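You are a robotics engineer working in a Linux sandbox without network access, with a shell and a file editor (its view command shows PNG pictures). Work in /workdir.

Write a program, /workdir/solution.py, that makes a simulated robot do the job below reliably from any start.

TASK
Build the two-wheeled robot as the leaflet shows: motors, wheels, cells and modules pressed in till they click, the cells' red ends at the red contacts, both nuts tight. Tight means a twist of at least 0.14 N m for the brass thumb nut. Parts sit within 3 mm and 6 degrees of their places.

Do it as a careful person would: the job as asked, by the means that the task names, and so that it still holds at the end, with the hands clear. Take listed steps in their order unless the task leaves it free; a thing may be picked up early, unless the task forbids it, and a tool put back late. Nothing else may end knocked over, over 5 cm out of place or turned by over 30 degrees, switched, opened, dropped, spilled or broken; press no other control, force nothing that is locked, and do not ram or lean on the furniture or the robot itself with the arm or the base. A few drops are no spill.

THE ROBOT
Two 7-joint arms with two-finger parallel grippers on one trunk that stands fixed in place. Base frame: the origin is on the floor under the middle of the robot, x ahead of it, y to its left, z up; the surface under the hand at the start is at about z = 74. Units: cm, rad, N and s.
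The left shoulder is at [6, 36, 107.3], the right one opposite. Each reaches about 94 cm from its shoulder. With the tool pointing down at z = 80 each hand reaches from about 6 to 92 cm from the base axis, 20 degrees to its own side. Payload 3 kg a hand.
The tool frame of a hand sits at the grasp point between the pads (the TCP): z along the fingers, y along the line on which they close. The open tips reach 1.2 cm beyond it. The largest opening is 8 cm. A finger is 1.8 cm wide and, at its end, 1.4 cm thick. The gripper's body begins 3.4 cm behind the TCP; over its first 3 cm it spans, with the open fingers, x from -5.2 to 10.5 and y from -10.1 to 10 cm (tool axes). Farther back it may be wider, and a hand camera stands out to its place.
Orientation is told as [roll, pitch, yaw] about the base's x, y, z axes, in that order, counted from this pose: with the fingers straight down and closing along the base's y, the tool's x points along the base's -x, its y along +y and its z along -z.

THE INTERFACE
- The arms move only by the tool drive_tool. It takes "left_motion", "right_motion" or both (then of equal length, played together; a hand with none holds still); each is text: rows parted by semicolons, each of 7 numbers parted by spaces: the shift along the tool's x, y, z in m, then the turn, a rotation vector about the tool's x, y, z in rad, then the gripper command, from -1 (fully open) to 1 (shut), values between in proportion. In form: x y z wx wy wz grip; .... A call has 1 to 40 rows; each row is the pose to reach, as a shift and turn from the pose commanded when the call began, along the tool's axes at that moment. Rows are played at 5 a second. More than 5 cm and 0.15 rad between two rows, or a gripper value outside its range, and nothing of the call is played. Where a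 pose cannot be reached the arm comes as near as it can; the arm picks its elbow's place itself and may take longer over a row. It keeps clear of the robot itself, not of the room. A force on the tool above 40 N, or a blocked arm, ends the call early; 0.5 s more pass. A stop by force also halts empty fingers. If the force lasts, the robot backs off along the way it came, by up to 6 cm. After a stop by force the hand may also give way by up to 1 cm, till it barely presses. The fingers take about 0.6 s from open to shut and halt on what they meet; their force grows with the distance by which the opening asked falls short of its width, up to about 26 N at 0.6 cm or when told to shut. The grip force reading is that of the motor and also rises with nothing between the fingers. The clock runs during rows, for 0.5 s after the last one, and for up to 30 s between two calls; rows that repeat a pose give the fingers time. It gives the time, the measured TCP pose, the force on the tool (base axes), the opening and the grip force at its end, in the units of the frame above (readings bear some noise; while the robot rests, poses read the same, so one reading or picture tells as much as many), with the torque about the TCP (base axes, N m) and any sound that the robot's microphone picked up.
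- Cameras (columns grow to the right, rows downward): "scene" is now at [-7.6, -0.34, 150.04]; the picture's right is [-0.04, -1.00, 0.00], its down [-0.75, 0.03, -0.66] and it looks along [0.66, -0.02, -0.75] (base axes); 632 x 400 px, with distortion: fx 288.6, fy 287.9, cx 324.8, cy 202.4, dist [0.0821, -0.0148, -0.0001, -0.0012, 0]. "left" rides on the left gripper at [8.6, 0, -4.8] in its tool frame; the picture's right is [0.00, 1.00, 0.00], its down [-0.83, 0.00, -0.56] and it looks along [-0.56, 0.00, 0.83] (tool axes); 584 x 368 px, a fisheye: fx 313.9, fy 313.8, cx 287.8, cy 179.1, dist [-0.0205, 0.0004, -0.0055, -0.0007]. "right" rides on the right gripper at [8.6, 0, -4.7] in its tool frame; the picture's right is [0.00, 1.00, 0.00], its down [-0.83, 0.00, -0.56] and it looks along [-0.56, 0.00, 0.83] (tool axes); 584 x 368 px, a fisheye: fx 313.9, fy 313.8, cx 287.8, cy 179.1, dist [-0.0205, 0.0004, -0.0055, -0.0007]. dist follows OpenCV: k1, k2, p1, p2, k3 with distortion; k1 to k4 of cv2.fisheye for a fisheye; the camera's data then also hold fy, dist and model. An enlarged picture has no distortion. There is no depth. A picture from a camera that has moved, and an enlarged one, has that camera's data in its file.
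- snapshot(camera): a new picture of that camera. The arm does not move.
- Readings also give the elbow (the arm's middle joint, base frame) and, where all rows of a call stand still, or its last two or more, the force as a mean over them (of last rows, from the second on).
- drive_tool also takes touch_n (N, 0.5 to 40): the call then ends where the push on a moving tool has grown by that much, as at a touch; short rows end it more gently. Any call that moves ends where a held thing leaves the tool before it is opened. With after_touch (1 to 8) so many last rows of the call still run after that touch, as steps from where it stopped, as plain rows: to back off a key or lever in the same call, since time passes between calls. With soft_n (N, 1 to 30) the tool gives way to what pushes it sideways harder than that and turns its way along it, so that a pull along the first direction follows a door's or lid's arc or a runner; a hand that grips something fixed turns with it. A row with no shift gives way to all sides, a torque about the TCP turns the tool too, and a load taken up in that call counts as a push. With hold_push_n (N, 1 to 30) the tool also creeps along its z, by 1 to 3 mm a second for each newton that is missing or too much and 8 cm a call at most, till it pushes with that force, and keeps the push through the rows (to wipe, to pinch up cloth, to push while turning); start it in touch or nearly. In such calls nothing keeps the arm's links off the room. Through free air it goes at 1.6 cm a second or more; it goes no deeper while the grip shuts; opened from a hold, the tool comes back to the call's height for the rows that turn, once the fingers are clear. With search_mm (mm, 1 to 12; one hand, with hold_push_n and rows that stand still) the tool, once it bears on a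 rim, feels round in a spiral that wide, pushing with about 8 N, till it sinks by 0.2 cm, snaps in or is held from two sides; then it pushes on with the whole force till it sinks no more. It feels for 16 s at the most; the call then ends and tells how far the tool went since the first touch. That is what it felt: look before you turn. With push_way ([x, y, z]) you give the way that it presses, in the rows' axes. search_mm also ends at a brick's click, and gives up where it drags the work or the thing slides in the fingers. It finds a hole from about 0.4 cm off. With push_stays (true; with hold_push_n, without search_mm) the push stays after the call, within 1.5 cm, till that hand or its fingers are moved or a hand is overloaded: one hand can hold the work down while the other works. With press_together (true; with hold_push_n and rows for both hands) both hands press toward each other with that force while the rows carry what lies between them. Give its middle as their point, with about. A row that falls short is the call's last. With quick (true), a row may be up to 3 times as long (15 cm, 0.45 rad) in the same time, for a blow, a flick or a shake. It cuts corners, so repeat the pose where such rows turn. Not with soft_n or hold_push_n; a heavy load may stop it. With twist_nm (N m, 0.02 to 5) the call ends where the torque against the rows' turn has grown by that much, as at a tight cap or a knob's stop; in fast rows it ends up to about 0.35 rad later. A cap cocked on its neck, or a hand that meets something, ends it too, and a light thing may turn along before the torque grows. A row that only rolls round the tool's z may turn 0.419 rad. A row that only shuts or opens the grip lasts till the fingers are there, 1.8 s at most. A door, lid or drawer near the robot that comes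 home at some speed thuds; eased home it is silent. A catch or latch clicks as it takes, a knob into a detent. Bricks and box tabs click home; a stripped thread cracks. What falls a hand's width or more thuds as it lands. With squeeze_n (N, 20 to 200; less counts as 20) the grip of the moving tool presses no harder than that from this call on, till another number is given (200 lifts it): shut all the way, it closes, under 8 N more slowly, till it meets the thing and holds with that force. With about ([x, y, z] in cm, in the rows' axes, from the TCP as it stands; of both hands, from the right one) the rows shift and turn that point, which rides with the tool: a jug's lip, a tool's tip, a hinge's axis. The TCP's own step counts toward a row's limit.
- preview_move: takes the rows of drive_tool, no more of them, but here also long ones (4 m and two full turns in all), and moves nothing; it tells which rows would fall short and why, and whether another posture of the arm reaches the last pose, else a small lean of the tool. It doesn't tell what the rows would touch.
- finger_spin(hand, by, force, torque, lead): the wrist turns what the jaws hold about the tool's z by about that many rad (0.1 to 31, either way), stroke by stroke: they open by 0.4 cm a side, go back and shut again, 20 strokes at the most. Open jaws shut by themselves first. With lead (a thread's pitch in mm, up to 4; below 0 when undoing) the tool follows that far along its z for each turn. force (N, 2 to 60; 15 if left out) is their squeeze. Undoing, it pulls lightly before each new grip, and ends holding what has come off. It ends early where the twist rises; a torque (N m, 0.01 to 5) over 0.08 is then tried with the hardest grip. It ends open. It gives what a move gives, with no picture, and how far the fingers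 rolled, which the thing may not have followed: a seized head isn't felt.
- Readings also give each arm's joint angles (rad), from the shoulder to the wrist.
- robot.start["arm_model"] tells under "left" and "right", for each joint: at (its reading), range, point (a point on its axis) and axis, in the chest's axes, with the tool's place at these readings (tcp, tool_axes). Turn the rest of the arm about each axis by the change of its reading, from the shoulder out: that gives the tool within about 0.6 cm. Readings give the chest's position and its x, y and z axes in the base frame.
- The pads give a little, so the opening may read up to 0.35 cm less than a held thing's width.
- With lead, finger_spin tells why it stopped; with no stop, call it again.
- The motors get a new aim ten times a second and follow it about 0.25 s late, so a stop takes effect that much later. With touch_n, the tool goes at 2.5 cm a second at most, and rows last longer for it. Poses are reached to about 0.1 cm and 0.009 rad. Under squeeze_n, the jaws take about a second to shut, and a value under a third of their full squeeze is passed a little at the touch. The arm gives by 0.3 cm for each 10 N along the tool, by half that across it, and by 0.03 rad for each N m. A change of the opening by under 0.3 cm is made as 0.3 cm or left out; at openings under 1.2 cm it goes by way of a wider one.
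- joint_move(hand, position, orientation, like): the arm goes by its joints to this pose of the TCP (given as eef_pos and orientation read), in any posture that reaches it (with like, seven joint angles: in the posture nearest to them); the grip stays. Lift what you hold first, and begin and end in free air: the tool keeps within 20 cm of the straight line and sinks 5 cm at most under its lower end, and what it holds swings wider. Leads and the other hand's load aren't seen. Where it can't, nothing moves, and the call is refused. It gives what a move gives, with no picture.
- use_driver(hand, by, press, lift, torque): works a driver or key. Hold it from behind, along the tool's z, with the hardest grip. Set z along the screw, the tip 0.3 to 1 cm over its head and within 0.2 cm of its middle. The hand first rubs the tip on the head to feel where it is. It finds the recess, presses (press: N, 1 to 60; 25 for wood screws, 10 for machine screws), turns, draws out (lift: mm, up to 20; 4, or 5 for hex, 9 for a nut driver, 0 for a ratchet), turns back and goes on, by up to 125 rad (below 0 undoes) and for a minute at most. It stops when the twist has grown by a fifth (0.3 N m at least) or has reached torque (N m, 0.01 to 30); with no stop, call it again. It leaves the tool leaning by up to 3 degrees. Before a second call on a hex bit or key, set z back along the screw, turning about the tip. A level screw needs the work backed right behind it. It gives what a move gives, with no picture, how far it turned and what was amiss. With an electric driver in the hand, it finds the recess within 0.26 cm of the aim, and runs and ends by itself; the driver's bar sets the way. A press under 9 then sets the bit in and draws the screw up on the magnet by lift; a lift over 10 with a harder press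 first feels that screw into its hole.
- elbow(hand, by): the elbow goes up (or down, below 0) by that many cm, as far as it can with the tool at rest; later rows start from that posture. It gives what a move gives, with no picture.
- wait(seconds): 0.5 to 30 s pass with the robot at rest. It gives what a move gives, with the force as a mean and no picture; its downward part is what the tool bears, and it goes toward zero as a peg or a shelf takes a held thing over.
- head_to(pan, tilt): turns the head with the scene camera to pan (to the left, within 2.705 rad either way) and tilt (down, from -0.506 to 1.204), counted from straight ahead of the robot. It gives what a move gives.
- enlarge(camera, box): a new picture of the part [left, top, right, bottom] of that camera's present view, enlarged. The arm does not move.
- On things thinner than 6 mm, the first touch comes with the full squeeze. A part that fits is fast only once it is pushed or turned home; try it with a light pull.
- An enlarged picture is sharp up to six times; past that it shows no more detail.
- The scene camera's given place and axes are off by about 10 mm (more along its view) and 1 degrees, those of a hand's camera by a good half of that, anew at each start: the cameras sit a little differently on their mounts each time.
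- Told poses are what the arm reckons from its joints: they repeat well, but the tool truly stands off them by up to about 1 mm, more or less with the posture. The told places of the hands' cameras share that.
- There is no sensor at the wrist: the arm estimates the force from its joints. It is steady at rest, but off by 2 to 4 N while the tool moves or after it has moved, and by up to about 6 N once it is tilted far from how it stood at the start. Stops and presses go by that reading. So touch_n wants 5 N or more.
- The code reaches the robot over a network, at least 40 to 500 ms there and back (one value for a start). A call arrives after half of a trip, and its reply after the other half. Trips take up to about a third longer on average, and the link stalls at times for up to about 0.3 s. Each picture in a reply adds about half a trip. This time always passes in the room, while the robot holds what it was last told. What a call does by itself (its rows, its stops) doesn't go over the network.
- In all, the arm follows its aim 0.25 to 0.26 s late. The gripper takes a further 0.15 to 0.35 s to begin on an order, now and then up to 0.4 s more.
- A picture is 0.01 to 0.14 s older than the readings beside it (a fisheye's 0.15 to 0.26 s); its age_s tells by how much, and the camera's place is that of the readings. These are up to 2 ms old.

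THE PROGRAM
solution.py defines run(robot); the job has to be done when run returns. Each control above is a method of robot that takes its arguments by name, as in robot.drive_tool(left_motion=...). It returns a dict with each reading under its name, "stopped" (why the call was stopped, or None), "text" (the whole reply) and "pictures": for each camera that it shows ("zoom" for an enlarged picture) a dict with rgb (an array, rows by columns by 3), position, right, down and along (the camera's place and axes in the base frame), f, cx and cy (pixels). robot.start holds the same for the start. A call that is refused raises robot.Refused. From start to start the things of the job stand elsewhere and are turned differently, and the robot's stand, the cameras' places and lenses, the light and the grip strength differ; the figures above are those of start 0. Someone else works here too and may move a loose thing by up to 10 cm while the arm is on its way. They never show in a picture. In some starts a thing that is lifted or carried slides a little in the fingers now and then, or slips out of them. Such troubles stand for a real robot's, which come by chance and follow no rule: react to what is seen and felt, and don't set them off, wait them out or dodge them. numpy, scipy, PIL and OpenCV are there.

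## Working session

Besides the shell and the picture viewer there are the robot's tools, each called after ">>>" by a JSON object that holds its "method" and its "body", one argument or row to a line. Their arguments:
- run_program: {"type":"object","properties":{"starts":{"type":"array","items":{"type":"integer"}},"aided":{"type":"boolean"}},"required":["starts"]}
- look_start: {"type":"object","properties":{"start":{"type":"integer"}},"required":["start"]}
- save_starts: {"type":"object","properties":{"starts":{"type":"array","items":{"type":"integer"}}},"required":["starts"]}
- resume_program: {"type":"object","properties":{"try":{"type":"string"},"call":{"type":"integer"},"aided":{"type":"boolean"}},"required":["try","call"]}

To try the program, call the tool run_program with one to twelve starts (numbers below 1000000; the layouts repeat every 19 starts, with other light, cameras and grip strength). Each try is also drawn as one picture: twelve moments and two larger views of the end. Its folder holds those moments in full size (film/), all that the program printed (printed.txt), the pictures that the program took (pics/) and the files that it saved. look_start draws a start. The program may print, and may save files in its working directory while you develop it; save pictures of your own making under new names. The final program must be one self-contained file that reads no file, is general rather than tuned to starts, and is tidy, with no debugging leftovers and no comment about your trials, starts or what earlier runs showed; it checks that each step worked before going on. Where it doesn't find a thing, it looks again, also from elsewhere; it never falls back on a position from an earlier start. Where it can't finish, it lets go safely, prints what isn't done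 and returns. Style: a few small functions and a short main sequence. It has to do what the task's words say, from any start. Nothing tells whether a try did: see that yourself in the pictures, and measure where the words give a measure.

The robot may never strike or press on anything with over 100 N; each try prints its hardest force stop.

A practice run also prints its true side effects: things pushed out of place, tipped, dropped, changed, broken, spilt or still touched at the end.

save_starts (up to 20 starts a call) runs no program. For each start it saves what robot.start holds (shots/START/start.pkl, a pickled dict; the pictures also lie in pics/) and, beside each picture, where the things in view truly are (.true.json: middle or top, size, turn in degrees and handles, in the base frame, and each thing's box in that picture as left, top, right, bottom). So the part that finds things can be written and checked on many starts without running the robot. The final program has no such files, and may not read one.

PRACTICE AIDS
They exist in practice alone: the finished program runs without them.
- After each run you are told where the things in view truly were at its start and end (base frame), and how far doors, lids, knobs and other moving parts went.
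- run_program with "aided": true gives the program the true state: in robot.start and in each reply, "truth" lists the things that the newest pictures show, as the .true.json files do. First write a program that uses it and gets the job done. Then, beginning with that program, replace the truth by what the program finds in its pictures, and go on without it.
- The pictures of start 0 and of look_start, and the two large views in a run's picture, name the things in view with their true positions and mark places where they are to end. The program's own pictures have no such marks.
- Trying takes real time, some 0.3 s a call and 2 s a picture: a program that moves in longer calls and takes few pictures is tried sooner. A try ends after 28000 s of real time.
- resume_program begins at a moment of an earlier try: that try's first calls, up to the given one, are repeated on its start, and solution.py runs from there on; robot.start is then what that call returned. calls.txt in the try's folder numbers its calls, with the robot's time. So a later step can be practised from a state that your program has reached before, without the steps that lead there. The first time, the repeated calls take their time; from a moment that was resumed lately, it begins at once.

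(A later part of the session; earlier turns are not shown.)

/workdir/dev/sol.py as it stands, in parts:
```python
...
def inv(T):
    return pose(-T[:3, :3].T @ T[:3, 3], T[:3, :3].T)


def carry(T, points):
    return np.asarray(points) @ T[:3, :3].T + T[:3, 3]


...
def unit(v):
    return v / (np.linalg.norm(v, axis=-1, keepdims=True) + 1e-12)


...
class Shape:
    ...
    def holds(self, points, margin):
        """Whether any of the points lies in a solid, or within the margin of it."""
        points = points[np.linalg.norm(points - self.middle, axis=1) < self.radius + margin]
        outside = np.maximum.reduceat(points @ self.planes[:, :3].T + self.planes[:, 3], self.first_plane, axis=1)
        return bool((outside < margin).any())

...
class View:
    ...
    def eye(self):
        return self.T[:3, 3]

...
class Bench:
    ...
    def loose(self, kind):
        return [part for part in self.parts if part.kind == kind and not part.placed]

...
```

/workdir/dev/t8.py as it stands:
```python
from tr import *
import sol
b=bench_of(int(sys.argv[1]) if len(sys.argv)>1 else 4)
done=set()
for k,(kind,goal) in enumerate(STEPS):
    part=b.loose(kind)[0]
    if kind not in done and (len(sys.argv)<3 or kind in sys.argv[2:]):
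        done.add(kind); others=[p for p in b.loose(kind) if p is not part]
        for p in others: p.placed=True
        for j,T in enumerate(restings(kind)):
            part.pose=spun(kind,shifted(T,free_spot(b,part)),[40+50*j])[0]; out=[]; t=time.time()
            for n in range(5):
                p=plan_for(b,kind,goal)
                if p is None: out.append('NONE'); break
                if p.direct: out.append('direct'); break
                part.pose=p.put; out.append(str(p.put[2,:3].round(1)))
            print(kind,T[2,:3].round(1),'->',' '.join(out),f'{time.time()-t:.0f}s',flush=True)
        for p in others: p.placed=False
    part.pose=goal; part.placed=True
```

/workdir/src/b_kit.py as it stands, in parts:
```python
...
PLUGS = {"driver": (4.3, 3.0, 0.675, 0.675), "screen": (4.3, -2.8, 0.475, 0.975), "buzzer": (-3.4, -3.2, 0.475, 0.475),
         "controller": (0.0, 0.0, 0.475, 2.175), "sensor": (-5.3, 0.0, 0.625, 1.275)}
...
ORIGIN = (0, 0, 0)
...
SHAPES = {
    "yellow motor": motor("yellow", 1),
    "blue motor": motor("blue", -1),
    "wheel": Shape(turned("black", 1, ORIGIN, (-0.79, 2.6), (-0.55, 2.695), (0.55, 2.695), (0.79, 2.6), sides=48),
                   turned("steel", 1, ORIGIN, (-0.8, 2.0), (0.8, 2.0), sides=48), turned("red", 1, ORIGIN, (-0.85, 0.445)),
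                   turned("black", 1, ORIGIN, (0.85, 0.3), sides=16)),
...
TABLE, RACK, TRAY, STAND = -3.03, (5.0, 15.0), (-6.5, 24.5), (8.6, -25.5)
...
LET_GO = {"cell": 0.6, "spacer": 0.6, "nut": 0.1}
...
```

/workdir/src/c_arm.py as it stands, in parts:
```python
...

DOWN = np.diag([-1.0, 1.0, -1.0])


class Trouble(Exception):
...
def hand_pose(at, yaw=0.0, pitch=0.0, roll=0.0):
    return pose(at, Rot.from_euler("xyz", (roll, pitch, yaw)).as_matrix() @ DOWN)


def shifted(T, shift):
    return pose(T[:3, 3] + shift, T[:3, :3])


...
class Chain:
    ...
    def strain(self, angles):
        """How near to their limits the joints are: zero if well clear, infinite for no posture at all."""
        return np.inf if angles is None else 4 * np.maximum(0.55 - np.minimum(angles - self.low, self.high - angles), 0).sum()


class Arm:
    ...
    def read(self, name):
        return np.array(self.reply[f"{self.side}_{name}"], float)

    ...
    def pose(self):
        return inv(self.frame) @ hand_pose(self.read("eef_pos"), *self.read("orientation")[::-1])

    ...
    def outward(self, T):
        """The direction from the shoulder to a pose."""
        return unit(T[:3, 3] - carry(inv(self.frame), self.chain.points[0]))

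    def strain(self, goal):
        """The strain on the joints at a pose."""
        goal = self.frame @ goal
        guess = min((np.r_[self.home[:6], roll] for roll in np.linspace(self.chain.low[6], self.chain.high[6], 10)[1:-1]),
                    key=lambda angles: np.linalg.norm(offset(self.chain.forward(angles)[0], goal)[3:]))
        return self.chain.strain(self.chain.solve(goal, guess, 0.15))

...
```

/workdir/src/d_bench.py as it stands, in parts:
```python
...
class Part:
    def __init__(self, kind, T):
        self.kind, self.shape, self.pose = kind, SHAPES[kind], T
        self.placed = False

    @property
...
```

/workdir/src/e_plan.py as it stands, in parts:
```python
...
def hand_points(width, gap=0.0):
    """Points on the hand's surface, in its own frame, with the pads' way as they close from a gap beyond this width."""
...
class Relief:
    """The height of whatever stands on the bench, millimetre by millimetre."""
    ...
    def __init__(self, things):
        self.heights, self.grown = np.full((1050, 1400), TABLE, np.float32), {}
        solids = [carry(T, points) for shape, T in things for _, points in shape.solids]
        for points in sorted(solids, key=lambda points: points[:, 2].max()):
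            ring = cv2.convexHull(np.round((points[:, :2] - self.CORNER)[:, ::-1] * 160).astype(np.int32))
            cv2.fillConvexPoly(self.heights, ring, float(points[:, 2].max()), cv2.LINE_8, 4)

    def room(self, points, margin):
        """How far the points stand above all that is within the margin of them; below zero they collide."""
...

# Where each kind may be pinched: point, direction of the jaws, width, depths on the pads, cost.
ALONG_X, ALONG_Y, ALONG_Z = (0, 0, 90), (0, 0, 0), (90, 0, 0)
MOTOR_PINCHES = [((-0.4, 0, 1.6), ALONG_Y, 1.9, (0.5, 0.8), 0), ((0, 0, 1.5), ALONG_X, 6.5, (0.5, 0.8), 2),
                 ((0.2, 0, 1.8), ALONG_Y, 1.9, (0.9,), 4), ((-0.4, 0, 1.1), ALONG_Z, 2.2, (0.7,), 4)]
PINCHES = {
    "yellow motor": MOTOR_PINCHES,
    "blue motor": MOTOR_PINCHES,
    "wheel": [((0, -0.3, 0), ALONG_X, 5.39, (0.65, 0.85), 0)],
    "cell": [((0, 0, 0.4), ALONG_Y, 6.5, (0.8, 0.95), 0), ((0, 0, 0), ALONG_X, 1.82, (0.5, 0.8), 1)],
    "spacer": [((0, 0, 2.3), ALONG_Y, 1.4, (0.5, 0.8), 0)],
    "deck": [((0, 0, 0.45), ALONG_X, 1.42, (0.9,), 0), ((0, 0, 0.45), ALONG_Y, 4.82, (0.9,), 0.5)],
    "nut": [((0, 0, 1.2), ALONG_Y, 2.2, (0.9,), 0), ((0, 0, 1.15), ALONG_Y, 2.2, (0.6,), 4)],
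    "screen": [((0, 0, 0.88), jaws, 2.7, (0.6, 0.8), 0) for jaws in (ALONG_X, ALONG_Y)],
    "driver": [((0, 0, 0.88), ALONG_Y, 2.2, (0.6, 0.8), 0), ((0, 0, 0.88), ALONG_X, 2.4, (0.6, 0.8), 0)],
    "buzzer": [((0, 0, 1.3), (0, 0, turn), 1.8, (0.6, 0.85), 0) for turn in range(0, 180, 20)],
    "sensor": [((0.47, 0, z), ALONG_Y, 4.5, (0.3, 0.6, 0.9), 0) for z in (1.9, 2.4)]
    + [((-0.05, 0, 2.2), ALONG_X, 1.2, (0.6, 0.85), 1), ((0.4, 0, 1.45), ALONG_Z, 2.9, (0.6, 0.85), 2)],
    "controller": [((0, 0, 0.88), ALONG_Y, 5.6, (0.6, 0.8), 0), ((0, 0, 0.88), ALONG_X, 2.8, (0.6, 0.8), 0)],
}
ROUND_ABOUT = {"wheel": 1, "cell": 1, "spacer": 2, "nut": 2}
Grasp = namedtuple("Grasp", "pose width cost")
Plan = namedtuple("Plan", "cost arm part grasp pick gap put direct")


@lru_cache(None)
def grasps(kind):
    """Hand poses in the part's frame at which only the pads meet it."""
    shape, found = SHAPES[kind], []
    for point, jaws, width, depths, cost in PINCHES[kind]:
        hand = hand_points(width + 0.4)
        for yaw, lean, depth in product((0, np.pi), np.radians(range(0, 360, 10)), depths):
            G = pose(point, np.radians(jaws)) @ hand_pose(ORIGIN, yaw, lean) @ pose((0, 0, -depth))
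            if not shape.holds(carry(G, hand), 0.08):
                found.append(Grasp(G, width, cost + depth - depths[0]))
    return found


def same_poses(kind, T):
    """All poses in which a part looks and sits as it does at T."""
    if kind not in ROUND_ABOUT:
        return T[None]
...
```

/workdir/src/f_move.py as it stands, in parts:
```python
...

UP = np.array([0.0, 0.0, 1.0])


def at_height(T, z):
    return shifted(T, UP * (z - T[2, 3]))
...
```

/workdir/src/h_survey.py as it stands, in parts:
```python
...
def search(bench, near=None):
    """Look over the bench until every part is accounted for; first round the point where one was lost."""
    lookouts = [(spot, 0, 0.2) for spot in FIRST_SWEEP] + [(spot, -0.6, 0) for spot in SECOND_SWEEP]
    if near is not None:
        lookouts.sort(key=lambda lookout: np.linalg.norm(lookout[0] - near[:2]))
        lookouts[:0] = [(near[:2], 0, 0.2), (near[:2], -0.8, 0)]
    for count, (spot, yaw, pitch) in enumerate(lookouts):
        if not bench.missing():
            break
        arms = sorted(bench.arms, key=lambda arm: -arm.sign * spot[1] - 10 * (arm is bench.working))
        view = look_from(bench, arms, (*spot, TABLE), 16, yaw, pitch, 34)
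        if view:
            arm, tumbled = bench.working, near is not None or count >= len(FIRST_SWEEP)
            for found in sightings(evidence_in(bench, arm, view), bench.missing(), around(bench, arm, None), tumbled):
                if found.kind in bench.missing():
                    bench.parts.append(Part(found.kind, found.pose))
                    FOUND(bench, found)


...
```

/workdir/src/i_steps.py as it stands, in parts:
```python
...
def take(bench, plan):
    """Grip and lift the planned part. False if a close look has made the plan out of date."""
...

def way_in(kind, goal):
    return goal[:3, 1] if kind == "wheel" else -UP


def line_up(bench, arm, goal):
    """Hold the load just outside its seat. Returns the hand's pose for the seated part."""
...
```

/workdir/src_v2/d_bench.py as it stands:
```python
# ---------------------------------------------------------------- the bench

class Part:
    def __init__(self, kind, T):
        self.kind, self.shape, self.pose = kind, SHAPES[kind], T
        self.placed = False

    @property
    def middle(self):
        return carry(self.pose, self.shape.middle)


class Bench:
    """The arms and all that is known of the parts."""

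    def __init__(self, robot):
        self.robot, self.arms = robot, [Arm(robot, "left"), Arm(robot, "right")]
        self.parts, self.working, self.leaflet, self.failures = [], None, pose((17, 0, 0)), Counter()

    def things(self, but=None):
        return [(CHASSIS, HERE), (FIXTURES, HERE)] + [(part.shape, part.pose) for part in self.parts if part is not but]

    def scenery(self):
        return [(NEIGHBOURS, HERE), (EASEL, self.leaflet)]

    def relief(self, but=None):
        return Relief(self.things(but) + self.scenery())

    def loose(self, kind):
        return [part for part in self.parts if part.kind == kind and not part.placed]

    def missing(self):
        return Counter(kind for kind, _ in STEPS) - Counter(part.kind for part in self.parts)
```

```bash
cd /workdir; for s in 2 9 6; do echo "== $s"; awk '/ plan /{want=1} /meas /{ if(want){print; want=0} } /PRINT/{print}' runs/022_start$s/log.txt | sed -e 's/ work.*//; s/  */ /g' | cut -c1-110; done | grep -v 'finds no way' | head -90
```

```text
== 2
[61 146s] meas yellow motor [-0.18 0. -0.05 -0.01 0.02 -0.17] seen 0.63 sup 602
[80 187s] meas blue motor [-0.04 0.02 -0.04 0. -0. -0.09] seen 0.53 sup 394
[105 230s] meas wheel [ 0.11 0. 0.04 -0.02 0. 0.03] seen 0.76 sup 740
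[124 275s] meas wheel [-0.06 0.03 0.05 0.04 0. -0.02] seen 0.81 sup 952
[143 320s] meas wheel [ 0.09 -0.02 0.09 0.03 0. 0.02] seen 0.75 sup 731
[161 355s] meas wheel [ 0.13 0.01 0.06 0.02 0. -0.02] seen 0.67 sup 632
[180 400s] meas cell [-0.17 0.03 0.01 0.01 -0. -0.04] seen 0.61 sup 568
[209 451s] PRINT cell: it slipped out of the fingers
[221 477s] meas cell [-0.04 -0.01 -0.01 0. 0.01 0.05] seen 0.73 sup 695
[230 501s] PRINT cell: it is not where it was
[288 626s] meas cell [ 0.06 -0.01 0.01 -0.03 0. -0.06] seen 0.57 sup 375
[320 690s] meas spacer [-0.04 -0.16 0.01 -0.1 -0.05 0. ] seen 0.51 sup 211
[341 729s] meas spacer [-0.05 -0.07 0.04 0.07 -0.04 -0.01] seen 0.58 sup 269
[365 770s] PRINT deck: it slipped out of the fingers
[379 798s] PRINT deck: it slipped out of the fingers
[392 830s] meas deck [-0.38 -0.17 0.15 -4.04 16.65 0.72] seen 0.14 sup 348
[392 830s] PRINT deck: it is not seen in the fingers
[458 973s] meas deck [ 0.04 -0.07 0.12 -0.01 0.02 -0.09] seen 0.61 sup 1591
[480 1022s] meas nut [-0.11 -0.05 0.03 0.03 0.01 -0.01] seen 0.78 sup 338
[492 1044s] meas nut [ 0.04 0.05 0.03 0.03 0.02 -0.01] seen 0.62 sup 291
[539 1287s] meas nut [-0.08 -0.05 -0.26 -0.46 1.48 -0.17] seen 0.81 sup 323
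[551 1308s] meas nut [-0.01 -0.01 0.01 -0.01 0.02 -0.02] seen 0.76 sup 310
[597 1534s] meas screen [ 0.08 0.02 0. 0. -0.05 0.07] seen 0.50 sup 562
[620 1580s] meas driver [ 0.07 -0.1 -0.05 0.02 0.01 -0.01] seen 0.56 sup 547
[642 1626s] meas buzzer [ 0.16 -0.02 0.02 -0. -0.01 0.02] seen 0.70 sup 268
[654 1647s] meas buzzer [ 0.12 -0.06 -0.02 0. -0.03 0. ] seen 0.53 sup 157
[677 1689s] meas sensor [ 0.04 -0.05 -0.01 -0.01 0.01 0.04] seen 0.68 sup 549
[691 1723s] meas sensor [-0.16 -0.09 0.1 1.56 -0.42 0.5 ] seen 0.64 sup 790
[704 1749s] meas sensor [-0.06 -0.1 -0.03 0.06 0.04 0.07] seen 0.67 sup 754
[736 1805s] meas controller [ 0.13 0. -0.08 0.12 0.03 0.17] seen 0.49 sup 684
== 9
[59 158s] meas yellow motor [ 0.01 0.11 -0.03 0.19 -0.04 -0.21] seen 0.68 sup 691
[73 184s] PRINT yellow motor: it slipped out of the fingers
[86 217s] meas yellow motor [-0.09 0.01 -0.03 -0. 0.02 0.02] seen 0.54 sup 357
[112 267s] meas blue motor [-0.01 0.03 -0.05 -0.06 -0.02 0.05] seen 0.70 sup 704
[128 298s] meas blue motor [-0.03 -0.04 -0.02 -0.03 0.11 -0.16] seen 0.58 sup 553
[149 342s] meas wheel [-0.02 0.01 0.04 -0.03 -0. -0.03] seen 0.77 sup 761
[173 393s] meas wheel [ 0.03 -0.02 0.01 0.02 0. 0.02] seen 0.82 sup 970
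[189 429s] meas wheel [-0.02 0.1 0.08 0.02 -0. -0.01] seen 0.76 sup 799
[206 473s] meas wheel [-0.06 0.03 -0.96 -1.34 0.13 0. ] seen 0.66 sup 481
[226 515s] PRINT cell: it slipped out of the fingers
[242 559s] meas cell [ 0.04 -0.05 0.01 -0.03 -0.01 -0.06] seen 0.74 sup 688
[260 609s] meas cell [-0.1 -0.08 0.04 -0.01 -0. -0.01] seen 0.59 sup 533
[291 674s] PRINT cell: it slipped out of the fingers
[303 705s] meas cell [ 0.07 0.13 -0.11 -0.03 0. 0.05] seen 0.72 sup 641
[315 736s] PRINT cell: it slipped out of the fingers
[330 765s] PRINT cell: the right arm was held up
[364 842s] meas cell [-0.03 -0.02 0.04 0.02 -0. -0.03] seen 0.65 sup 611
[382 887s] meas cell [ 0.05 -0.09 0. 0.02 0. 0.03] seen 0.72 sup 649
[401 929s] meas cell [ 0.02 0.09 0.07 -0.03 -0. 0.05] seen 0.67 sup 609
[413 955s] PRINT cell: it slipped out of the fingers
[440 1020s] PRINT cell: it slipped out of the fingers
[457 1055s] meas cell [ 0. -0.11 -0.02 0.04 -0. -0.07] seen 0.66 sup 594
[488 1116s] meas spacer [ 0.1 0.12 0.04 0.06 -0.02 -0. ] seen 0.42 sup 218
[510 1157s] meas spacer [ 0.02 0.02 -0.08 -0.04 0.04 -0. ] seen 0.45 sup 219
[532 1203s] meas deck [ 0.02 -0.06 0.03 -0.01 0.05 0.01] seen 0.61 sup 1600
[557 1251s] meas nut [-0.03 0.13 0.04 0.06 0.01 0.01] seen 0.59 sup 271
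[603 1496s] meas nut [ 0.05 -0.04 -0.04 0.09 -0.1 -0.02] seen 0.77 sup 306
[616 1524s] meas nut [ 0.05 0.07 -0.02 0. -0.03 -0. ] seen 0.55 sup 206
[664 1772s] meas screen [-0.1 -0.08 -0.03 0.02 -0.02 0.01] seen 0.54 sup 570
[686 1813s] PRINT driver: it slipped out of the fingers
[698 1845s] meas driver [-0.09 -0.08 -0.05 0.04 0.02 -0.08] seen 0.56 sup 536
[721 1892s] meas buzzer [ 0. -0. 0.02 0.01 0. 0.01] seen 0.71 sup 231
[742 1936s] meas sensor [-0.08 -0.1 0.05 -0.06 0.05 0.13] seen 0.54 sup 666
[756 1965s] meas sensor [-0.01 -0.06 -0.01 -0.01 0.01 0.03] seen 0.42 sup 540
[777 2010s] meas controller [-0.09 -0.02 -0.05 0.14 0. -0.2 ] seen 0.59 sup 737
== 6
[57 133s] meas yellow motor [ 0.08 0.11 -0. 0.01 0.12 0.04] seen 0.53 sup 509
[83 174s] meas blue motor [-0.01 -0.11 0.02 0.08 -0.05 -0.14] seen 0.62 sup 564
[106 214s] meas wheel [-0.09 -0.02 0.06 -0.02 -0. -0.04] seen 0.70 sup 734
[128 257s] meas wheel [-0.01 0.01 -0.01 0.03 -0. -0.01] seen 0.68 sup 744
[149 292s] meas cell [ 0.07 0.15 0.07 -0.03 -0.01 0.05] seen 0.54 sup 477
[182 344s] meas cell [ 0.12 0.05 -0.02 -0.01 -0.28 -0.11] seen 0.58 sup 536
[195 369s] meas cell [-0.07 0.09 0.07 0.01 0. 0.01] seen 0.57 sup 398
[226 421s] meas spacer [ 0.12 0.05 -0.01 -0.05 -0.06 0. ] seen 0.49 sup 272
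[250 463s] meas spacer [-0.05 0.04 -0.01 -0.03 0.02 -0. ] seen 0.45 sup 229
[272 502s] meas deck [ 0.03 -0.08 -0.01 0.01 0.03 -0.03] seen 0.56 sup 1458
[295 545s] meas nut [-0.02 0.04 0.01 -0.04 0.04 -0. ] seen 0.65 sup 273
[340 760s] meas nut [-0.04 0.03 0.1 0.07 -0.03 0. ] seen 0.56 sup 237
[384 978s] meas screen [-0.11 -0.1 -0.07 0.01 0.01 -0.01] seen 0.47 sup 478
[411 1026s] meas driver [-0.09 -0.06 -0.02 0.03 0.05 -0.11] seen 0.54 sup 534
[431 1070s] meas buzzer [-0.11 -0.08 -0.03 0.02 -0.05 0.01] seen 0.52 sup 198
[457 1127s] meas sensor [ 0.03 -0.12 0.01 0.03 0.07 0.01] seen 0.63 sup 774
[471 1158s] meas sensor [-0.06 -0.08 0.02 -0.25 -0.01 -0.02] seen 0.53 sup 676
[485 1185s] meas sensor [-0.12 -0.09 -0.02 -0.07 0.03 -0.12] seen 0.66 sup 749
[507 1225s] meas controller [-0.04 -0.04 -0.02 0.01 0.01 0. ] seen 0.54 sup 1035
```

```bash
cd /workdir; cp -r src src_v3; python - <<'E'
p='src/e_plan.py'; s=open(p).read()
old=s[s.index('# Where each kind may be pinched'):]
new='''# Where each kind may be pinched: point, direction of the jaws, width, depths on the pads, cost.
ALONG_X, ALONG_Y, ALONG_Z = (0, 0, 90), (0, 0, 0), (90, 0, 0)
MAKESHIFT = 4
MOTOR_PINCHES = [((-0.4, 0, 1.6), ALONG_Y, 1.9, (0.5, 0.8), 0), ((0, 0, 1.5), ALONG_X, 6.5, (0.5, 0.8), 2),
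                 ((0.2, 0, 1.8), ALONG_Y, 1.9, (0.9,), MAKESHIFT), ((-0.4, 0, 1.1), ALONG_Z, 2.2, (0.7,), MAKESHIFT),
                 ((0, 0, 0.9), ALONG_X, 6.5, (0.8,), MAKESHIFT)]
PINCHES = {
    "yellow motor": MOTOR_PINCHES,
    "blue motor": MOTOR_PINCHES,
    "wheel": [((0, -0.3, 0), ALONG_X, 5.39, (0.65, 0.85), 0), ((0, 0.3, 0), ALONG_X, 5.39, (0.85,), MAKESHIFT)],
    "cell": [((0, 0, 0.4), ALONG_Y, 6.5, (0.8, 0.95), 0), ((0, 0, 0), ALONG_X, 1.82, (0.5, 0.8), 1)],
    "spacer": [((0, 0, 2.3), ALONG_Y, 1.4, (0.5, 0.8), 0)],
    "deck": [((0, 0, 0.45), ALONG_X, 1.42, (0.9,), 0), ((0, 0, 0.45), ALONG_Y, 4.82, (0.9,), 0.5)],
    "nut": [((0, 0, 1.2), ALONG_Y, 2.2, (0.9,), 0), ((0, 0, 1.15), ALONG_Y, 2.2, (0.6,), MAKESHIFT), ((0, 0, 0.3), ALONG_Y, 1.51, (0.9,), MAKESHIFT)],
    "screen": [((0, 0, 0.88), jaws, 2.7, (0.6, 0.8), 0) for jaws in (ALONG_X, ALONG_Y)],
    "driver": [((0, 0, 0.88), ALONG_Y, 2.2, (0.6, 0.8), 0), ((0, 0, 0.88), ALONG_X, 2.4, (0.6, 0.8), 0)],
    "buzzer": [((0, 0, 1.3), (0, 0, turn), 1.8, (0.6, 0.85), 0) for turn in range(0, 180, 20)],
    "sensor": [((0.47, 0, z), ALONG_Y, 4.5, (0.3, 0.6, 0.9), 0) for z in (1.9, 2.4)]
    + [((-0.05, 0, 2.2), ALONG_X, 1.2, (0.6, 0.85), 1), ((0.4, 0, 1.45), ALONG_Z, 2.9, (0.6, 0.85), 2)],
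    "controller": [((0, 0, 0.88), ALONG_Y, 5.6, (0.6, 0.8), 0), ((0, 0, 0.88), ALONG_X, 2.8, (0.6, 0.8), 0)],
}
ROUND_ABOUT = {"wheel": 1, "cell": 1, "spacer": 2, "nut": 2}
Grasp = namedtuple("Grasp", "pose width cost")
Plan = namedtuple("Plan", "cost arm part grasp pick gap put direct")


@lru_cache(None)
def grasps(kind):
    """Hand poses in the part's frame at which only the pads meet it. Holding it by a plug or by the pads' corners is makeshift."""
    shape, found = SHAPES[kind], []
    by_plug = [((0, 0, 0.3), ALONG_Y, 2 * PLUGS[kind][3], (0.9,), MAKESHIFT)] if kind in PLUGS else []
    for point, jaws, width, depths, cost in PINCHES[kind] + by_plug:
        hand = hand_points(width + 0.4)
        spots = [(0, depth, depth - depths[0]) for depth in depths] + [(aside, 0.9, MAKESHIFT) for aside in (-0.45, 0.45)]
        for yaw, lean, (aside, depth, extra) in product((0, np.pi), np.radians(range(0, 360, 10)), spots):
            G = pose(point, np.radians(jaws)) @ hand_pose(ORIGIN, yaw, lean) @ pose((aside, 0, -depth))
            if not shape.holds(carry(G, hand), 0.08):
                found.append(Grasp(G, width, cost + extra))
    return found


def same_poses(kind, T):
    """All poses in which a part looks and sits as it does at T."""
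    if kind not in ROUND_ABOUT:
        return T[None]
    axis = ROUND_ABOUT[kind]
    level = np.arctan2(T[2, axis - 1], T[2, axis - 2])
    poses = np.array([T @ pose(turn=np.eye(3)[axis] * (level + angle)) for angle in np.radians(np.arange(0, 360, 15))])
    return np.concatenate([poses, poses @ pose((0, 0, 2.8), (0, np.pi, 0))]) if kind == "spacer" else poses


def hand_choices(relief, poses, grasp, gaps, clear):
    """The clear hand poses for a grasp on any of the part's poses, cheapest first, each with its cost and finger gap."""
    hands = poses @ grasp.pose
    hands = hands[(hands[:, 2, 2] < -0.45) & (np.abs(hands[:, 2, 1]) < 0.3)]
    choices = []
    for rank, gap in enumerate(gaps if len(hands) else ()):
        points = hand_points(grasp.width + 0.4, gap - 0.2) @ hands[:, :3, :3].transpose(0, 2, 1) + hands[:, None, :3, 3]
        rooms = np.array([relief.room(points, margin) for margin in (0.2, 0.4, 0.8)]) > clear
        costs = rank + (0, 1.5, 0.5) @ ~rooms + 4 * np.arccos(-hands[:, 2, 2].clip(-1, 1)) + 0.1 * hands[:, 0, 0]
        choices += [(cost, T, gap) for cost, T in zip(costs[rooms[0]], hands[rooms[0]])]
    return sorted(choices, key=lambda choice: choice[0])


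def best_reached(arm, choices):
    """The cheapest of the sorted choices for this arm, counting the strain on its joints; None if it reaches none."""
    best = (np.inf,)
    for cost, T, gap in choices[:16]:
        if cost + 0.2 < best[0]:
            cost += arm.strain(shifted(T, 1.5 * arm.outward(T) + (0, 0, 3)))
            best = (cost, T, gap) if cost < best[0] else best
    return best if best[1:] else None


def ways_to_take(relief, poses, options, gaps=(0.6, 0.3)):
    """Those of the grasps that find room on a part at one of the poses, each with its hand poses."""
    takes = [(grasp, hand_choices(relief, poses, grasp, gaps, 0.2)) for grasp in options]
    return [take for take in takes if take[1]]


def best_plan(bench, relief, part, takes, places, direct=False):
    """The cheapest plan to take the part in one of these ways and set it at one of the places, or None."""
    offers, best = [], None
    for grasp, picks in takes:
        puts = hand_choices(relief, places, grasp, (0.25,), 0.1)
        for arm in bench.arms if puts else ():
            base = grasp.cost + bench.failures[arm.side] + bench.failures[id(grasp)] + 0.5 * (arm is not bench.working)
            base -= 0.03 * arm.sign * (part.middle[1] + places[0, 1, 3])
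            offers.append((base + picks[0][0] + puts[0][0], base, arm, grasp, picks, puts))
    for least, base, arm, grasp, picks, puts in sorted(offers, key=lambda offer: offer[0])[:100]:
        if best and least >= best.cost:
            break
        pick = best_reached(arm, picks)
        put = pick and best_reached(arm, puts)
        if put and not (best and base + pick[0] + put[0] >= best.cost):
            best = Plan(base + pick[0] + put[0], arm, part, grasp, pick[1], pick[2], put[1] @ inv(grasp.pose), direct)
    return best


def direct_plan(bench, part, goal):
    """A way to bring the part to its goal in one grip, or None."""
    kind, relief = part.kind, bench.relief(but=part)
    firm = [grasp for grasp in grasps(kind) if grasp.cost < MAKESHIFT and (kind != "nut" or grasp.pose[2, 2] < -0.999)]
    places = same_poses(kind, shifted(goal, (0, 0, LET_GO.get(kind, 0))))
    return best_plan(bench, relief, part, ways_to_take(relief, same_poses(kind, part.pose), firm), places, direct=True)


# ---------------------------------------------------------------- laying a part down, to grip it anew

@lru_cache(None)
def corners(kind):
    """The points of a part, counted from its centre of mass."""
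    hulls = [ConvexHull(points) for _, points in SHAPES[kind].solids]
    return SHAPES[kind].points - np.average([(hull.min_bound + hull.max_bound) / 2 for hull in hulls], 0, [hull.volume for hull in hulls])


def lying(kind, down):
    """The pose of a part that touches the table at the origin, with this direction of its own downward."""
    shape, R = SHAPES[kind], Rot.align_vectors([(0, 0, -1)], [down])[0].as_matrix()
    return pose((*-(R @ shape.middle)[:2], TABLE - (shape.points @ R[2]).min()), R)


def toppled(kind, down):
    """The direction that ends up downward when a part is let go with this one downward."""
    for _ in range(150):
        foot = corners(kind)[np.argmax(corners(kind) @ down)]
        down = unit(down - 0.02 * unit(foot - (foot @ down) * down))
    return down


def uprightness(kind, down):
    """From 1 for a part that stands as it has to be mounted to -1 for one that is upside down."""
    if kind in ("wheel", "cell"):
        return np.hypot(down[0], down[2])
    return abs(down[2]) if kind == "spacer" else -down[2]


@lru_cache(None)
def restings(kind):
    """The poses in which a part can lie on the table at the origin, the way it is laid out first."""
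    downs, facets = [np.array((-1, 0, 0) if kind == "sensor" else (0, 0, -1))], ConvexHull(corners(kind)).equations
    axis = 2 if kind == "buzzer" else ROUND_ABOUT.get(kind)
    for *down, depth in facets[np.argsort(-facets[:, 3])]:
        stable = (facets @ np.append(-depth * np.array(down), 1)).max() < 0.002
        if stable and all(down @ other < 0.9 and (axis is None or abs(down[axis] - other[axis]) > 0.4) for other in downs):
            downs.append(np.array(down))
    return [lying(kind, down) for down in downs]


def free_spot(bench, part):
    """The freest spot of table that both arms reach."""
    free = cv2.distanceTransform((bench.relief(but=part).heights < TABLE + 0.1).astype(np.uint8), cv2.DIST_L2, 3)[::10, ::10] / 10
    spots = np.moveaxis(np.indices(free.shape), 0, -1) + Relief.CORNER
    middle = carry(inv(bench.arms[0].frame), (48, 0, 0))[:2]
    worth = np.minimum(free, part.shape.radius + 9) - 0.3 * np.linalg.norm(spots - middle, axis=-1) - 99 * (spots[..., 0] < -28)
    return (*spots[np.unravel_index(worth.argmax(), worth.shape)], 0)


def spun(kind, T, degrees=range(0, 360, 15)):
    """T turned about the upright through the part's middle."""
    if kind in ROUND_ABOUT and abs(T[2, ROUND_ABOUT[kind]]) > 0.9:
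        return T[None]
    middle = pose(carry(T, SHAPES[kind].middle))
    return np.array([middle @ pose(turn=(0, 0, angle)) @ inv(middle) @ T for angle in np.radians(degrees)])


def layings(part, spot):
    """Poses to let a part go in on the spot, each with its worth, best first: upright, as it lies, or tipped to topple."""
    kind, now = part.kind, -same_poses(part.kind, part.pose)[0, 2, :3]
    rest, axes = toppled(kind, now), [axis for axis in (*np.eye(3), unit(np.cross(now, (0, 0, 1)))) if abs(axis @ now) < 0.3]
    ways = [(1.0, lying(kind, (0, 0, -1)))]
    if np.linalg.norm((part.middle - spot)[:2]) > 5:
        ways.append((0.9, lying(kind, now if now @ rest > 0.99 else rest)))
    for axis, angle in product(axes, np.radians(range(-90, 91, 10))):
        down = Rot.from_rotvec(axis * angle).apply(now)
        end = toppled(kind, down)
        if abs(uprightness(kind, end) - uprightness(kind, rest)) > 0.1 or now @ rest < 0.99:
            worth = uprightness(kind, end) - 0.2 - 0.5 * np.linalg.norm(end - down)
            ways += [(worth - 0.1 * drop, shifted(lying(kind, down), (0, 0, drop))) for drop in (0, 0.5, 1, 1.5)]
    return [(worth, shifted(T, spot)) for worth, T in sorted(ways, key=lambda way: -way[0])]


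def relay_plan(bench, part):
    """A way to lay the part on a free spot, as near to upright as can be; if it is hemmed in, with the jaws askew."""
    kind, relief, ways = part.kind, bench.relief(but=part), layings(part, free_spot(bench, part))
    askew = np.concatenate([same_poses(kind, T) for T in spun(kind, part.pose, (-28, -14, 14, 28))])
    for extra, poses, gaps in ((4, same_poses(kind, part.pose), (0.6, 0.3)), (30, askew, (1.1,))):
        takes = ways_to_take(relief, poses, grasps(kind), gaps)
        for worth, T in ways:
            plan = best_plan(bench, relief, part, takes, spun(kind, T, range(0, 360, 45)))
            if plan:
                return plan._replace(cost=plan.cost + extra + 10 * (1 - worth))
    return None


def way_in(kind, goal):
    return goal[:3, 1] if kind == "wheel" else -UP


def in_the_way(bench, kind, goal):
    """The loose parts that stand where one of this kind has to pass on its way to the goal."""
    points = np.concatenate([carry(shifted(goal, -out * way_in(kind, goal)), SHAPES[kind].wires) for out in (0, 0.8, 1.6)])
    return [part for part in bench.parts if not part.placed and Relief([(part.shape, part.pose)]).room(points, 0.4) < 0.3]


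def plan_for(bench, kind, goal):
    """Straight to the goal if that can be done well, else by way of a free spot. What is in the way is moved first."""
    parts = in_the_way(bench, kind, goal)[:1] or bench.loose(kind)
    plans = [direct_plan(bench, part, goal) for part in parts if part.kind == kind]
    if not any(plan and plan.cost < 5 for plan in plans):
        plans += [relay_plan(bench, part) for part in parts]
    return min(filter(None, plans), key=lambda plan: plan.cost, default=None)
'''
s=s.replace(old,new); open(p,'w').write(s)
p='src/f_move.py'; s=open(p).read()
s=s.replace('UP = np.array([0.0, 0.0, 1.0])\n\n\n',''); open(p,'w').write(s)
p='src/c_arm.py'; s=open(p).read()
s=s.replace('DOWN = np.diag([-1.0, 1.0, -1.0])\n','DOWN = np.diag([-1.0, 1.0, -1.0])\nUP = np.array([0.0, 0.0, 1.0])\n'); open(p,'w').write(s)
p='src/i_steps.py'; s=open(p).read()
s=s.replace('''def way_in(kind, goal):
    return goal[:3, 1] if kind == "wheel" else -UP


''',''); open(p,'w').write(s)
p='dev/t8.py'; s=open(p).read()
s=s.replace("part.pose=p.put; out.append(str(p.put[2,:3].round(1)))","""d=-p.put[2,:3]; e=toppled(kind,d); e=min((-R[2,:3] for R in restings(kind) for R in same_poses(kind,R)),key=lambda r:-r@e)
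                part.pose=spun(kind,shifted(lying(kind,e),(*carry(p.put,part.shape.middle)[:2],0)),[70*n])[0]
                out.append(f"(g{p.grasp.cost:.0f} drop{carry(p.put,part.shape.points)[:,2].min()-TABLE:.1f} top{np.degrees(np.arccos(min(1,d@e))):.0f}){(-e).round(1)}")""")
open(p,'w').write(s)
E
python build.py; cd dev; timeout 570 python t8.py 2>&1 | sed -e 's/-0\. /0 /g; s/-0\.\]/0]/g; s/  */ /g'
```

```text
1613 lines
yellow motor [0. 0. 1.] -> direct 1s
yellow motor [0. 1. 0.] -> (g6 drop-0.0 top10)[0. 0. 1.] direct 1s
yellow motor [0 0. -1.] -> (g4 drop-0.0 top10)[0. 1. 0.] (g6 drop0.0 top10)[0. 0. 1.] direct 1s
yellow motor [-0.3 -1. 0 ] -> (g4 drop0.0 top10)[-0.3 -1. 0 ] (g4 drop-0.0 top10)[-0.3 -1. 0 ] (g4 drop0.0 top10)[-0.3 -1. 0 ] (g4 drop0.0 top10)[-0.3 -1. 0 ] (g4 drop0.0 top10)[-0.3 -1. 0 ] 3s
yellow motor [ 0.8 -0.6 0. ] -> (g4 drop-0.0 top80)[0. 0. 1.] direct 0s
yellow motor [1. 0. 0.] -> (g0 drop0.0 top0)[0. 0. 1.] direct 1s
yellow motor [-1. 0. 0.] -> (g0 drop0.0 top0)[0. 0. 1.] direct 1s
blue motor [0. 0. 1.] -> direct 0s
blue motor [0 -1. 0.] -> (g6 drop0.0 top10)[0. 0. 1.] direct 1s
blue motor [0 0. -1.] -> (g4 drop-0.0 top10)[0 -1. 0.] (g6 drop-0.0 top10)[0. 0. 1.] direct 1s
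blue motor [-0.3 1. 0 ] -> (g4 drop0.0 top10)[-0.3 1. 0 ] (g4 drop0.0 top10)[-0.3 1. 0 ] (g4 drop-0.0 top10)[-0.3 1. 0 ] (g4 drop-0.0 top10)[-0.3 1. 0 ] (g4 drop0.0 top10)[-0.3 1. 0 ] 2s
blue motor [0.8 0.6 0. ] -> (g4 drop-0.0 top80)[0. 0. 1.] direct 0s
blue motor [1. 0. 0.] -> (g0 drop0.0 top0)[0. 0. 1.] direct 1s
blue motor [-1. 0. 0.] -> (g0 drop0.0 top0)[0. 0. 1.] direct 0s
wheel [0. 0. 1.] -> direct 0s
wheel [0. 1. 0.] -> (g4 drop-0.0 top0)[0. 0. 1.] direct 3s
wheel [0 -1. 0.] -> direct 3s
cell [0. 0. 1.] -> direct 1s
cell [0 -1. 0.] -> (g1 drop0.0 top0)[0. 0. 1.] direct 3s
cell [0. 1. 0.] -> (g1 drop0.0 top0)[0. 0. 1.] direct 4s
spacer [0. 0. 1.] -> direct 2s
spacer [-0.4 0.9 0 ] -> (g4 drop0.5 top0)[0. 0. 1.] direct 3s
spacer [0 0. -1.] -> direct 2s
deck [0. 0. 1.] -> direct 1s
deck [0 0. -1.] -> NONE 0s
deck [0. 1. 0.] -> NONE 0s
deck [0 -1. 0.] -> NONE 0s
deck [1. 0. 0.] -> NONE 0s
deck [-1. 0. 0.] -> NONE 0s
nut [0. 0. 1.] -> direct 0s
nut [0 0. -1.] -> (g8 drop0.5 top30)[ 1. 0 0.] (g0 drop1.5 top0)[0. 0. 1.] direct 3s
nut [-0.9 0.1 0.4] -> (g0 drop0.0 top0)[0. 0. 1.] direct 1s
nut [ 0.1 -1. 0. ] -> (g0 drop0.0 top30)[0. 0. 1.] direct 1s
screen [0. 0. 1.] -> direct 0s
screen [0 0. -1.] -> NONE 0s
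screen [0.7 0. 0.7] -> (g0 drop0.0 top0)[0. 0. 1.] direct 0s
screen [-0.7 0. 0.7] -> (g0 drop0.0 top0)[0. 0. 1.] direct 0s
screen [0. 0.9 0.4] -> direct 0s
screen [0 -0.9 0.4] -> (g4 drop0.0 top0)[0. 0. 1.] direct 0s
screen [0 -1. -0.2] -> (g0 drop0.0 top23)[0. 0. 1.] direct 0s
screen [ 0. 1. -0.2] -> (g4 drop0.5 top23)[0. 0. 1.] direct 0s
driver [0. 0. 1.] -> direct 0s
driver [0 0. -1.] -> (g0 drop0.0 top3)[-1. 0. -0.3] (g0 drop0.0 top3)[-0.9 0. 0.4] (g4 drop0.0 top0)[0. 0. 1.] direct 1s
driver [0 -0.9 -0.4] -> (g0 drop0.0 top32)[0. 0. 1.] direct 0s
driver [ 0. 0.9 -0.4] -> (g0 drop0.0 top32)[0. 0. 1.] direct 0s
driver [0 -0.9 0.5] -> (g4 drop0.0 top0)[0. 0. 1.] direct 0s
driver [0. 0.9 0.5] -> (g4 drop0.0 top0)[0. 0. 1.] direct 0s
driver [-1. 0. -0.3] -> (g0 drop0.0 top3)[-0.9 0. 0.4] (g0 drop0.0 top4)[0. 0. 1.] direct 1s
driver [ 0.8 0. -0.6] -> (g0 drop-0.0 top3)[0.8 0. 0.5] (g4 drop0.0 top0)[0. 0. 1.] direct 1s
driver [-0.9 0. 0.4] -> (g4 drop0.0 top0)[0. 0. 1.] direct 0s
driver [0.8 0. 0.5] -> (g4 drop0.0 top0)[0. 0. 1.] direct 0s
buzzer [0. 0. 1.] -> direct 1s
buzzer [0 0. -1.] -> (g4 drop-0.0 top30)[-1. -0.1 0. ] (g0 drop0.0 top20)[-1. -0.1 0. ] (g4 drop0.5 top20)[0. 0. 1.] direct 2s
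buzzer [-1. -0.1 0. ] -> (g4 drop0.5 top20)[0. 0. 1.] direct 1s
buzzer [0. 0.9 0.4] -> (g4 drop1.0 top5)[0. 0. 1.] direct 1s
sensor [1. 0. 0.] -> (g1 drop-0.0 top0)[0. 0. 1.] direct 1s
sensor [-1. 0. -0.1] -> (g8 drop1.0 top26)[0. 0. 1.] direct 1s
sensor [ 0.2 0. -1. ] -> (g8 drop0.5 top1)[1. 0. 0.] (g1 drop-0.0 top0)[0. 0. 1.] direct 1s
sensor [0. 0. 1.] -> direct 0s
controller [0. 0. 1.] -> direct 0s
controller [0 0. -1.] -> (g8 drop1.5 top70)[0 0. -1.] (g8 drop1.5 top70)[0 0. -1.] (g8 drop1.5 top70)[0 0. -1.] (g8 drop1.5 top70)[0 0. -1.] (g8 drop1.5 top70)[0 0. -1.] 2s
controller [0.7 0. 0.8] -> direct 0s
controller [-0.7 0. 0.7] -> direct 0s
controller [ 0. 1. -0.2] -> (g0 drop0.0 top9)[0. 0. 1.] direct 1s
```

```bash
cd /workdir; python - <<'E'
p='src/e_plan.py'; s=open(p).read()
s=s.replace('''    by_plug = [((0, 0, 0.3), ALONG_Y, 2 * PLUGS[kind][3], (0.9,), MAKESHIFT)] if kind in PLUGS else []
    for point, jaws, width, depths, cost in PINCHES[kind] + by_plug:
''','''    for point, jaws, width, depths, cost in PINCHES[kind] + plug_pinches(kind):
''')
s=s.replace('''@lru_cache(None)
def grasps(kind):
    """Hand poses in the part's frame at which only the pads meet it. Holding it by a plug or by the pads' corners is makeshift."""
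''','''def plug_pinches(kind):
    if kind not in PLUGS:
        return []
    half_x, half_y = PLUGS[kind][2:]
    return [((0.07, 0, 0.25), ALONG_X, 2 * half_x + 0.14, (0.9,), MAKESHIFT), ((0, 0, 0.25), ALONG_Y, 2 * half_y, (0.9,), MAKESHIFT)]


@lru_cache(None)
def grasps(kind):
    """Hand poses in the part's frame at which only the pads meet it. A hold by the pads' corners is makeshift."""
''')
s=s.replace("(np.abs(hands[:, 2, 1]) < 0.3)","(np.abs(hands[:, 2, 1]) < 0.35)").replace("if abs(axis @ now) < 0.3]","if abs(axis @ now) < 0.35]")
open(p,'w').write(s)

p='src/d_bench.py'; s=open(p).read()
s=s.replace('''    def __init__(self, kind, T):
        self.kind, self.shape, self.pose = kind, SHAPES[kind], T
        self.placed = False
''','''    def __init__(self, kind, T, tumbled=False):
        self.kind, self.shape, self.pose = kind, SHAPES[kind], T
        self.placed, self.tumbled = False, tumbled
''')
open(p,'w').write(s)
p='src/h_survey.py'; s=open(p).read()
s=s.replace("bench.parts.append(Part(found.kind, found.pose))","bench.parts.append(Part(found.kind, found.pose, tumbled))")
open(p,'w').write(s)
E
python build.py; cd dev; timeout 570 python t8.py 4 screen controller "blue motor" 2>&1 | sed -e 's/-0\. /0 /g; s/-0\.\]/0]/g; s/  */ /g' | cut -c1-200; cat ../shots/4/pics/000_scene.true.json | head -c 900
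```

```text
1619 lines
blue motor [0. 0. 1.] -> direct 1s
blue motor [0 -1. 0.] -> (g6 drop0.0 top10)[0. 0. 1.] direct 1s
blue motor [0 0. -1.] -> (g4 drop-0.0 top10)[0 -1. 0.] (g6 drop-0.0 top10)[0. 0. 1.] direct 2s
blue motor [-0.3 1. 0 ] -> (g4 drop0.0 top70)[0. 0. 1.] direct 1s
blue motor [0.8 0.6 0. ] -> (g4 drop-0.0 top70)[0. 0. 1.] direct 1s
blue motor [1. 0. 0.] -> (g0 drop0.0 top0)[0. 0. 1.] direct 1s
blue motor [-1. 0. 0.] -> (g0 drop0.0 top0)[0. 0. 1.] direct 1s
screen [0. 0. 1.] -> direct 0s
screen [0 0. -1.] -> (g8 drop1.5 top3)[ 0. 1. -0.2] (g4 drop-0.0 top23)[0. 0. 1.] direct 1s
screen [0.7 0. 0.7] -> (g0 drop0.0 top0)[0. 0. 1.] direct 1s
screen [-0.7 0. 0.7] -> (g0 drop0.0 top0)[0. 0. 1.] direct 1s
screen [0. 0.9 0.4] -> direct 0s
screen [0 -0.9 0.4] -> (g4 drop0.0 top0)[0. 0. 1.] direct 0s
screen [0 -1. -0.2] -> (g0 drop0.0 top23)[0. 0. 1.] direct 0s
screen [ 0. 1. -0.2] -> (g4 drop0.5 top23)[0. 0. 1.] direct 0s
controller [0. 0. 1.] -> direct 0s
controller [0 0. -1.] -> (g8 drop1.5 top54)[-0.7 0. 0.7] direct 1s
controller [0.7 0. 0.8] -> direct 0s
controller [-0.7 0. 0.7] -> direct 0s
controller [ 0. 1. -0.2] -> (g0 drop0.0 top9)[0. 0. 1.] direct 0s
{"time_s": 0.0, "things": [{"name": "tall spacer", "centre": [48.8, 18.6, 75.4], "size": [1.4, 1.4, 2.8], "yaw": 168.0, "tilt": 0, "foot_top_z": [74.0, 76.8], "box": [296, 198, 300, 204]}, {"name": "tall spacer", "centre": [78.2, 25.7, 75.4], "size": [1.4, 1.4, 2.8], "yaw": -82.0, "tilt": 0, "foot_top_z": [74.0, 76.8]}, {"name": "carrier deck", "centre": [67.5, -24.7, 75.5], "size": [8.8, 12.4, 0.9], "yaw": -96.0, "tilt": 7, "foot_top_z": [74.3, 76.7], "box": [393, 169, 414, 190]}, {"name": "yellow drive motor", "centre": [58.7, 11.8, 75.1], "size": [1.9, 6.5, 2.2], "yaw": 52.0, "tilt": 0, "foot_top_z": [74.0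, 76.2], "box": [311, 179, 325, 191]}, {"name": "drive wheel", "centre": [66.5, 14.0, 77.0], "size": [5.4, 5.4, 1.6], "yaw": 90.0, "tilt": 90, "foot_top_z": [74.3, 79.7], "box": [313, 162, 319, 175]}, {"name": "blue drive motor", "centre": [44.2, -4.4, 75.1], "size": [1.9, 6.5, 2.2],
```

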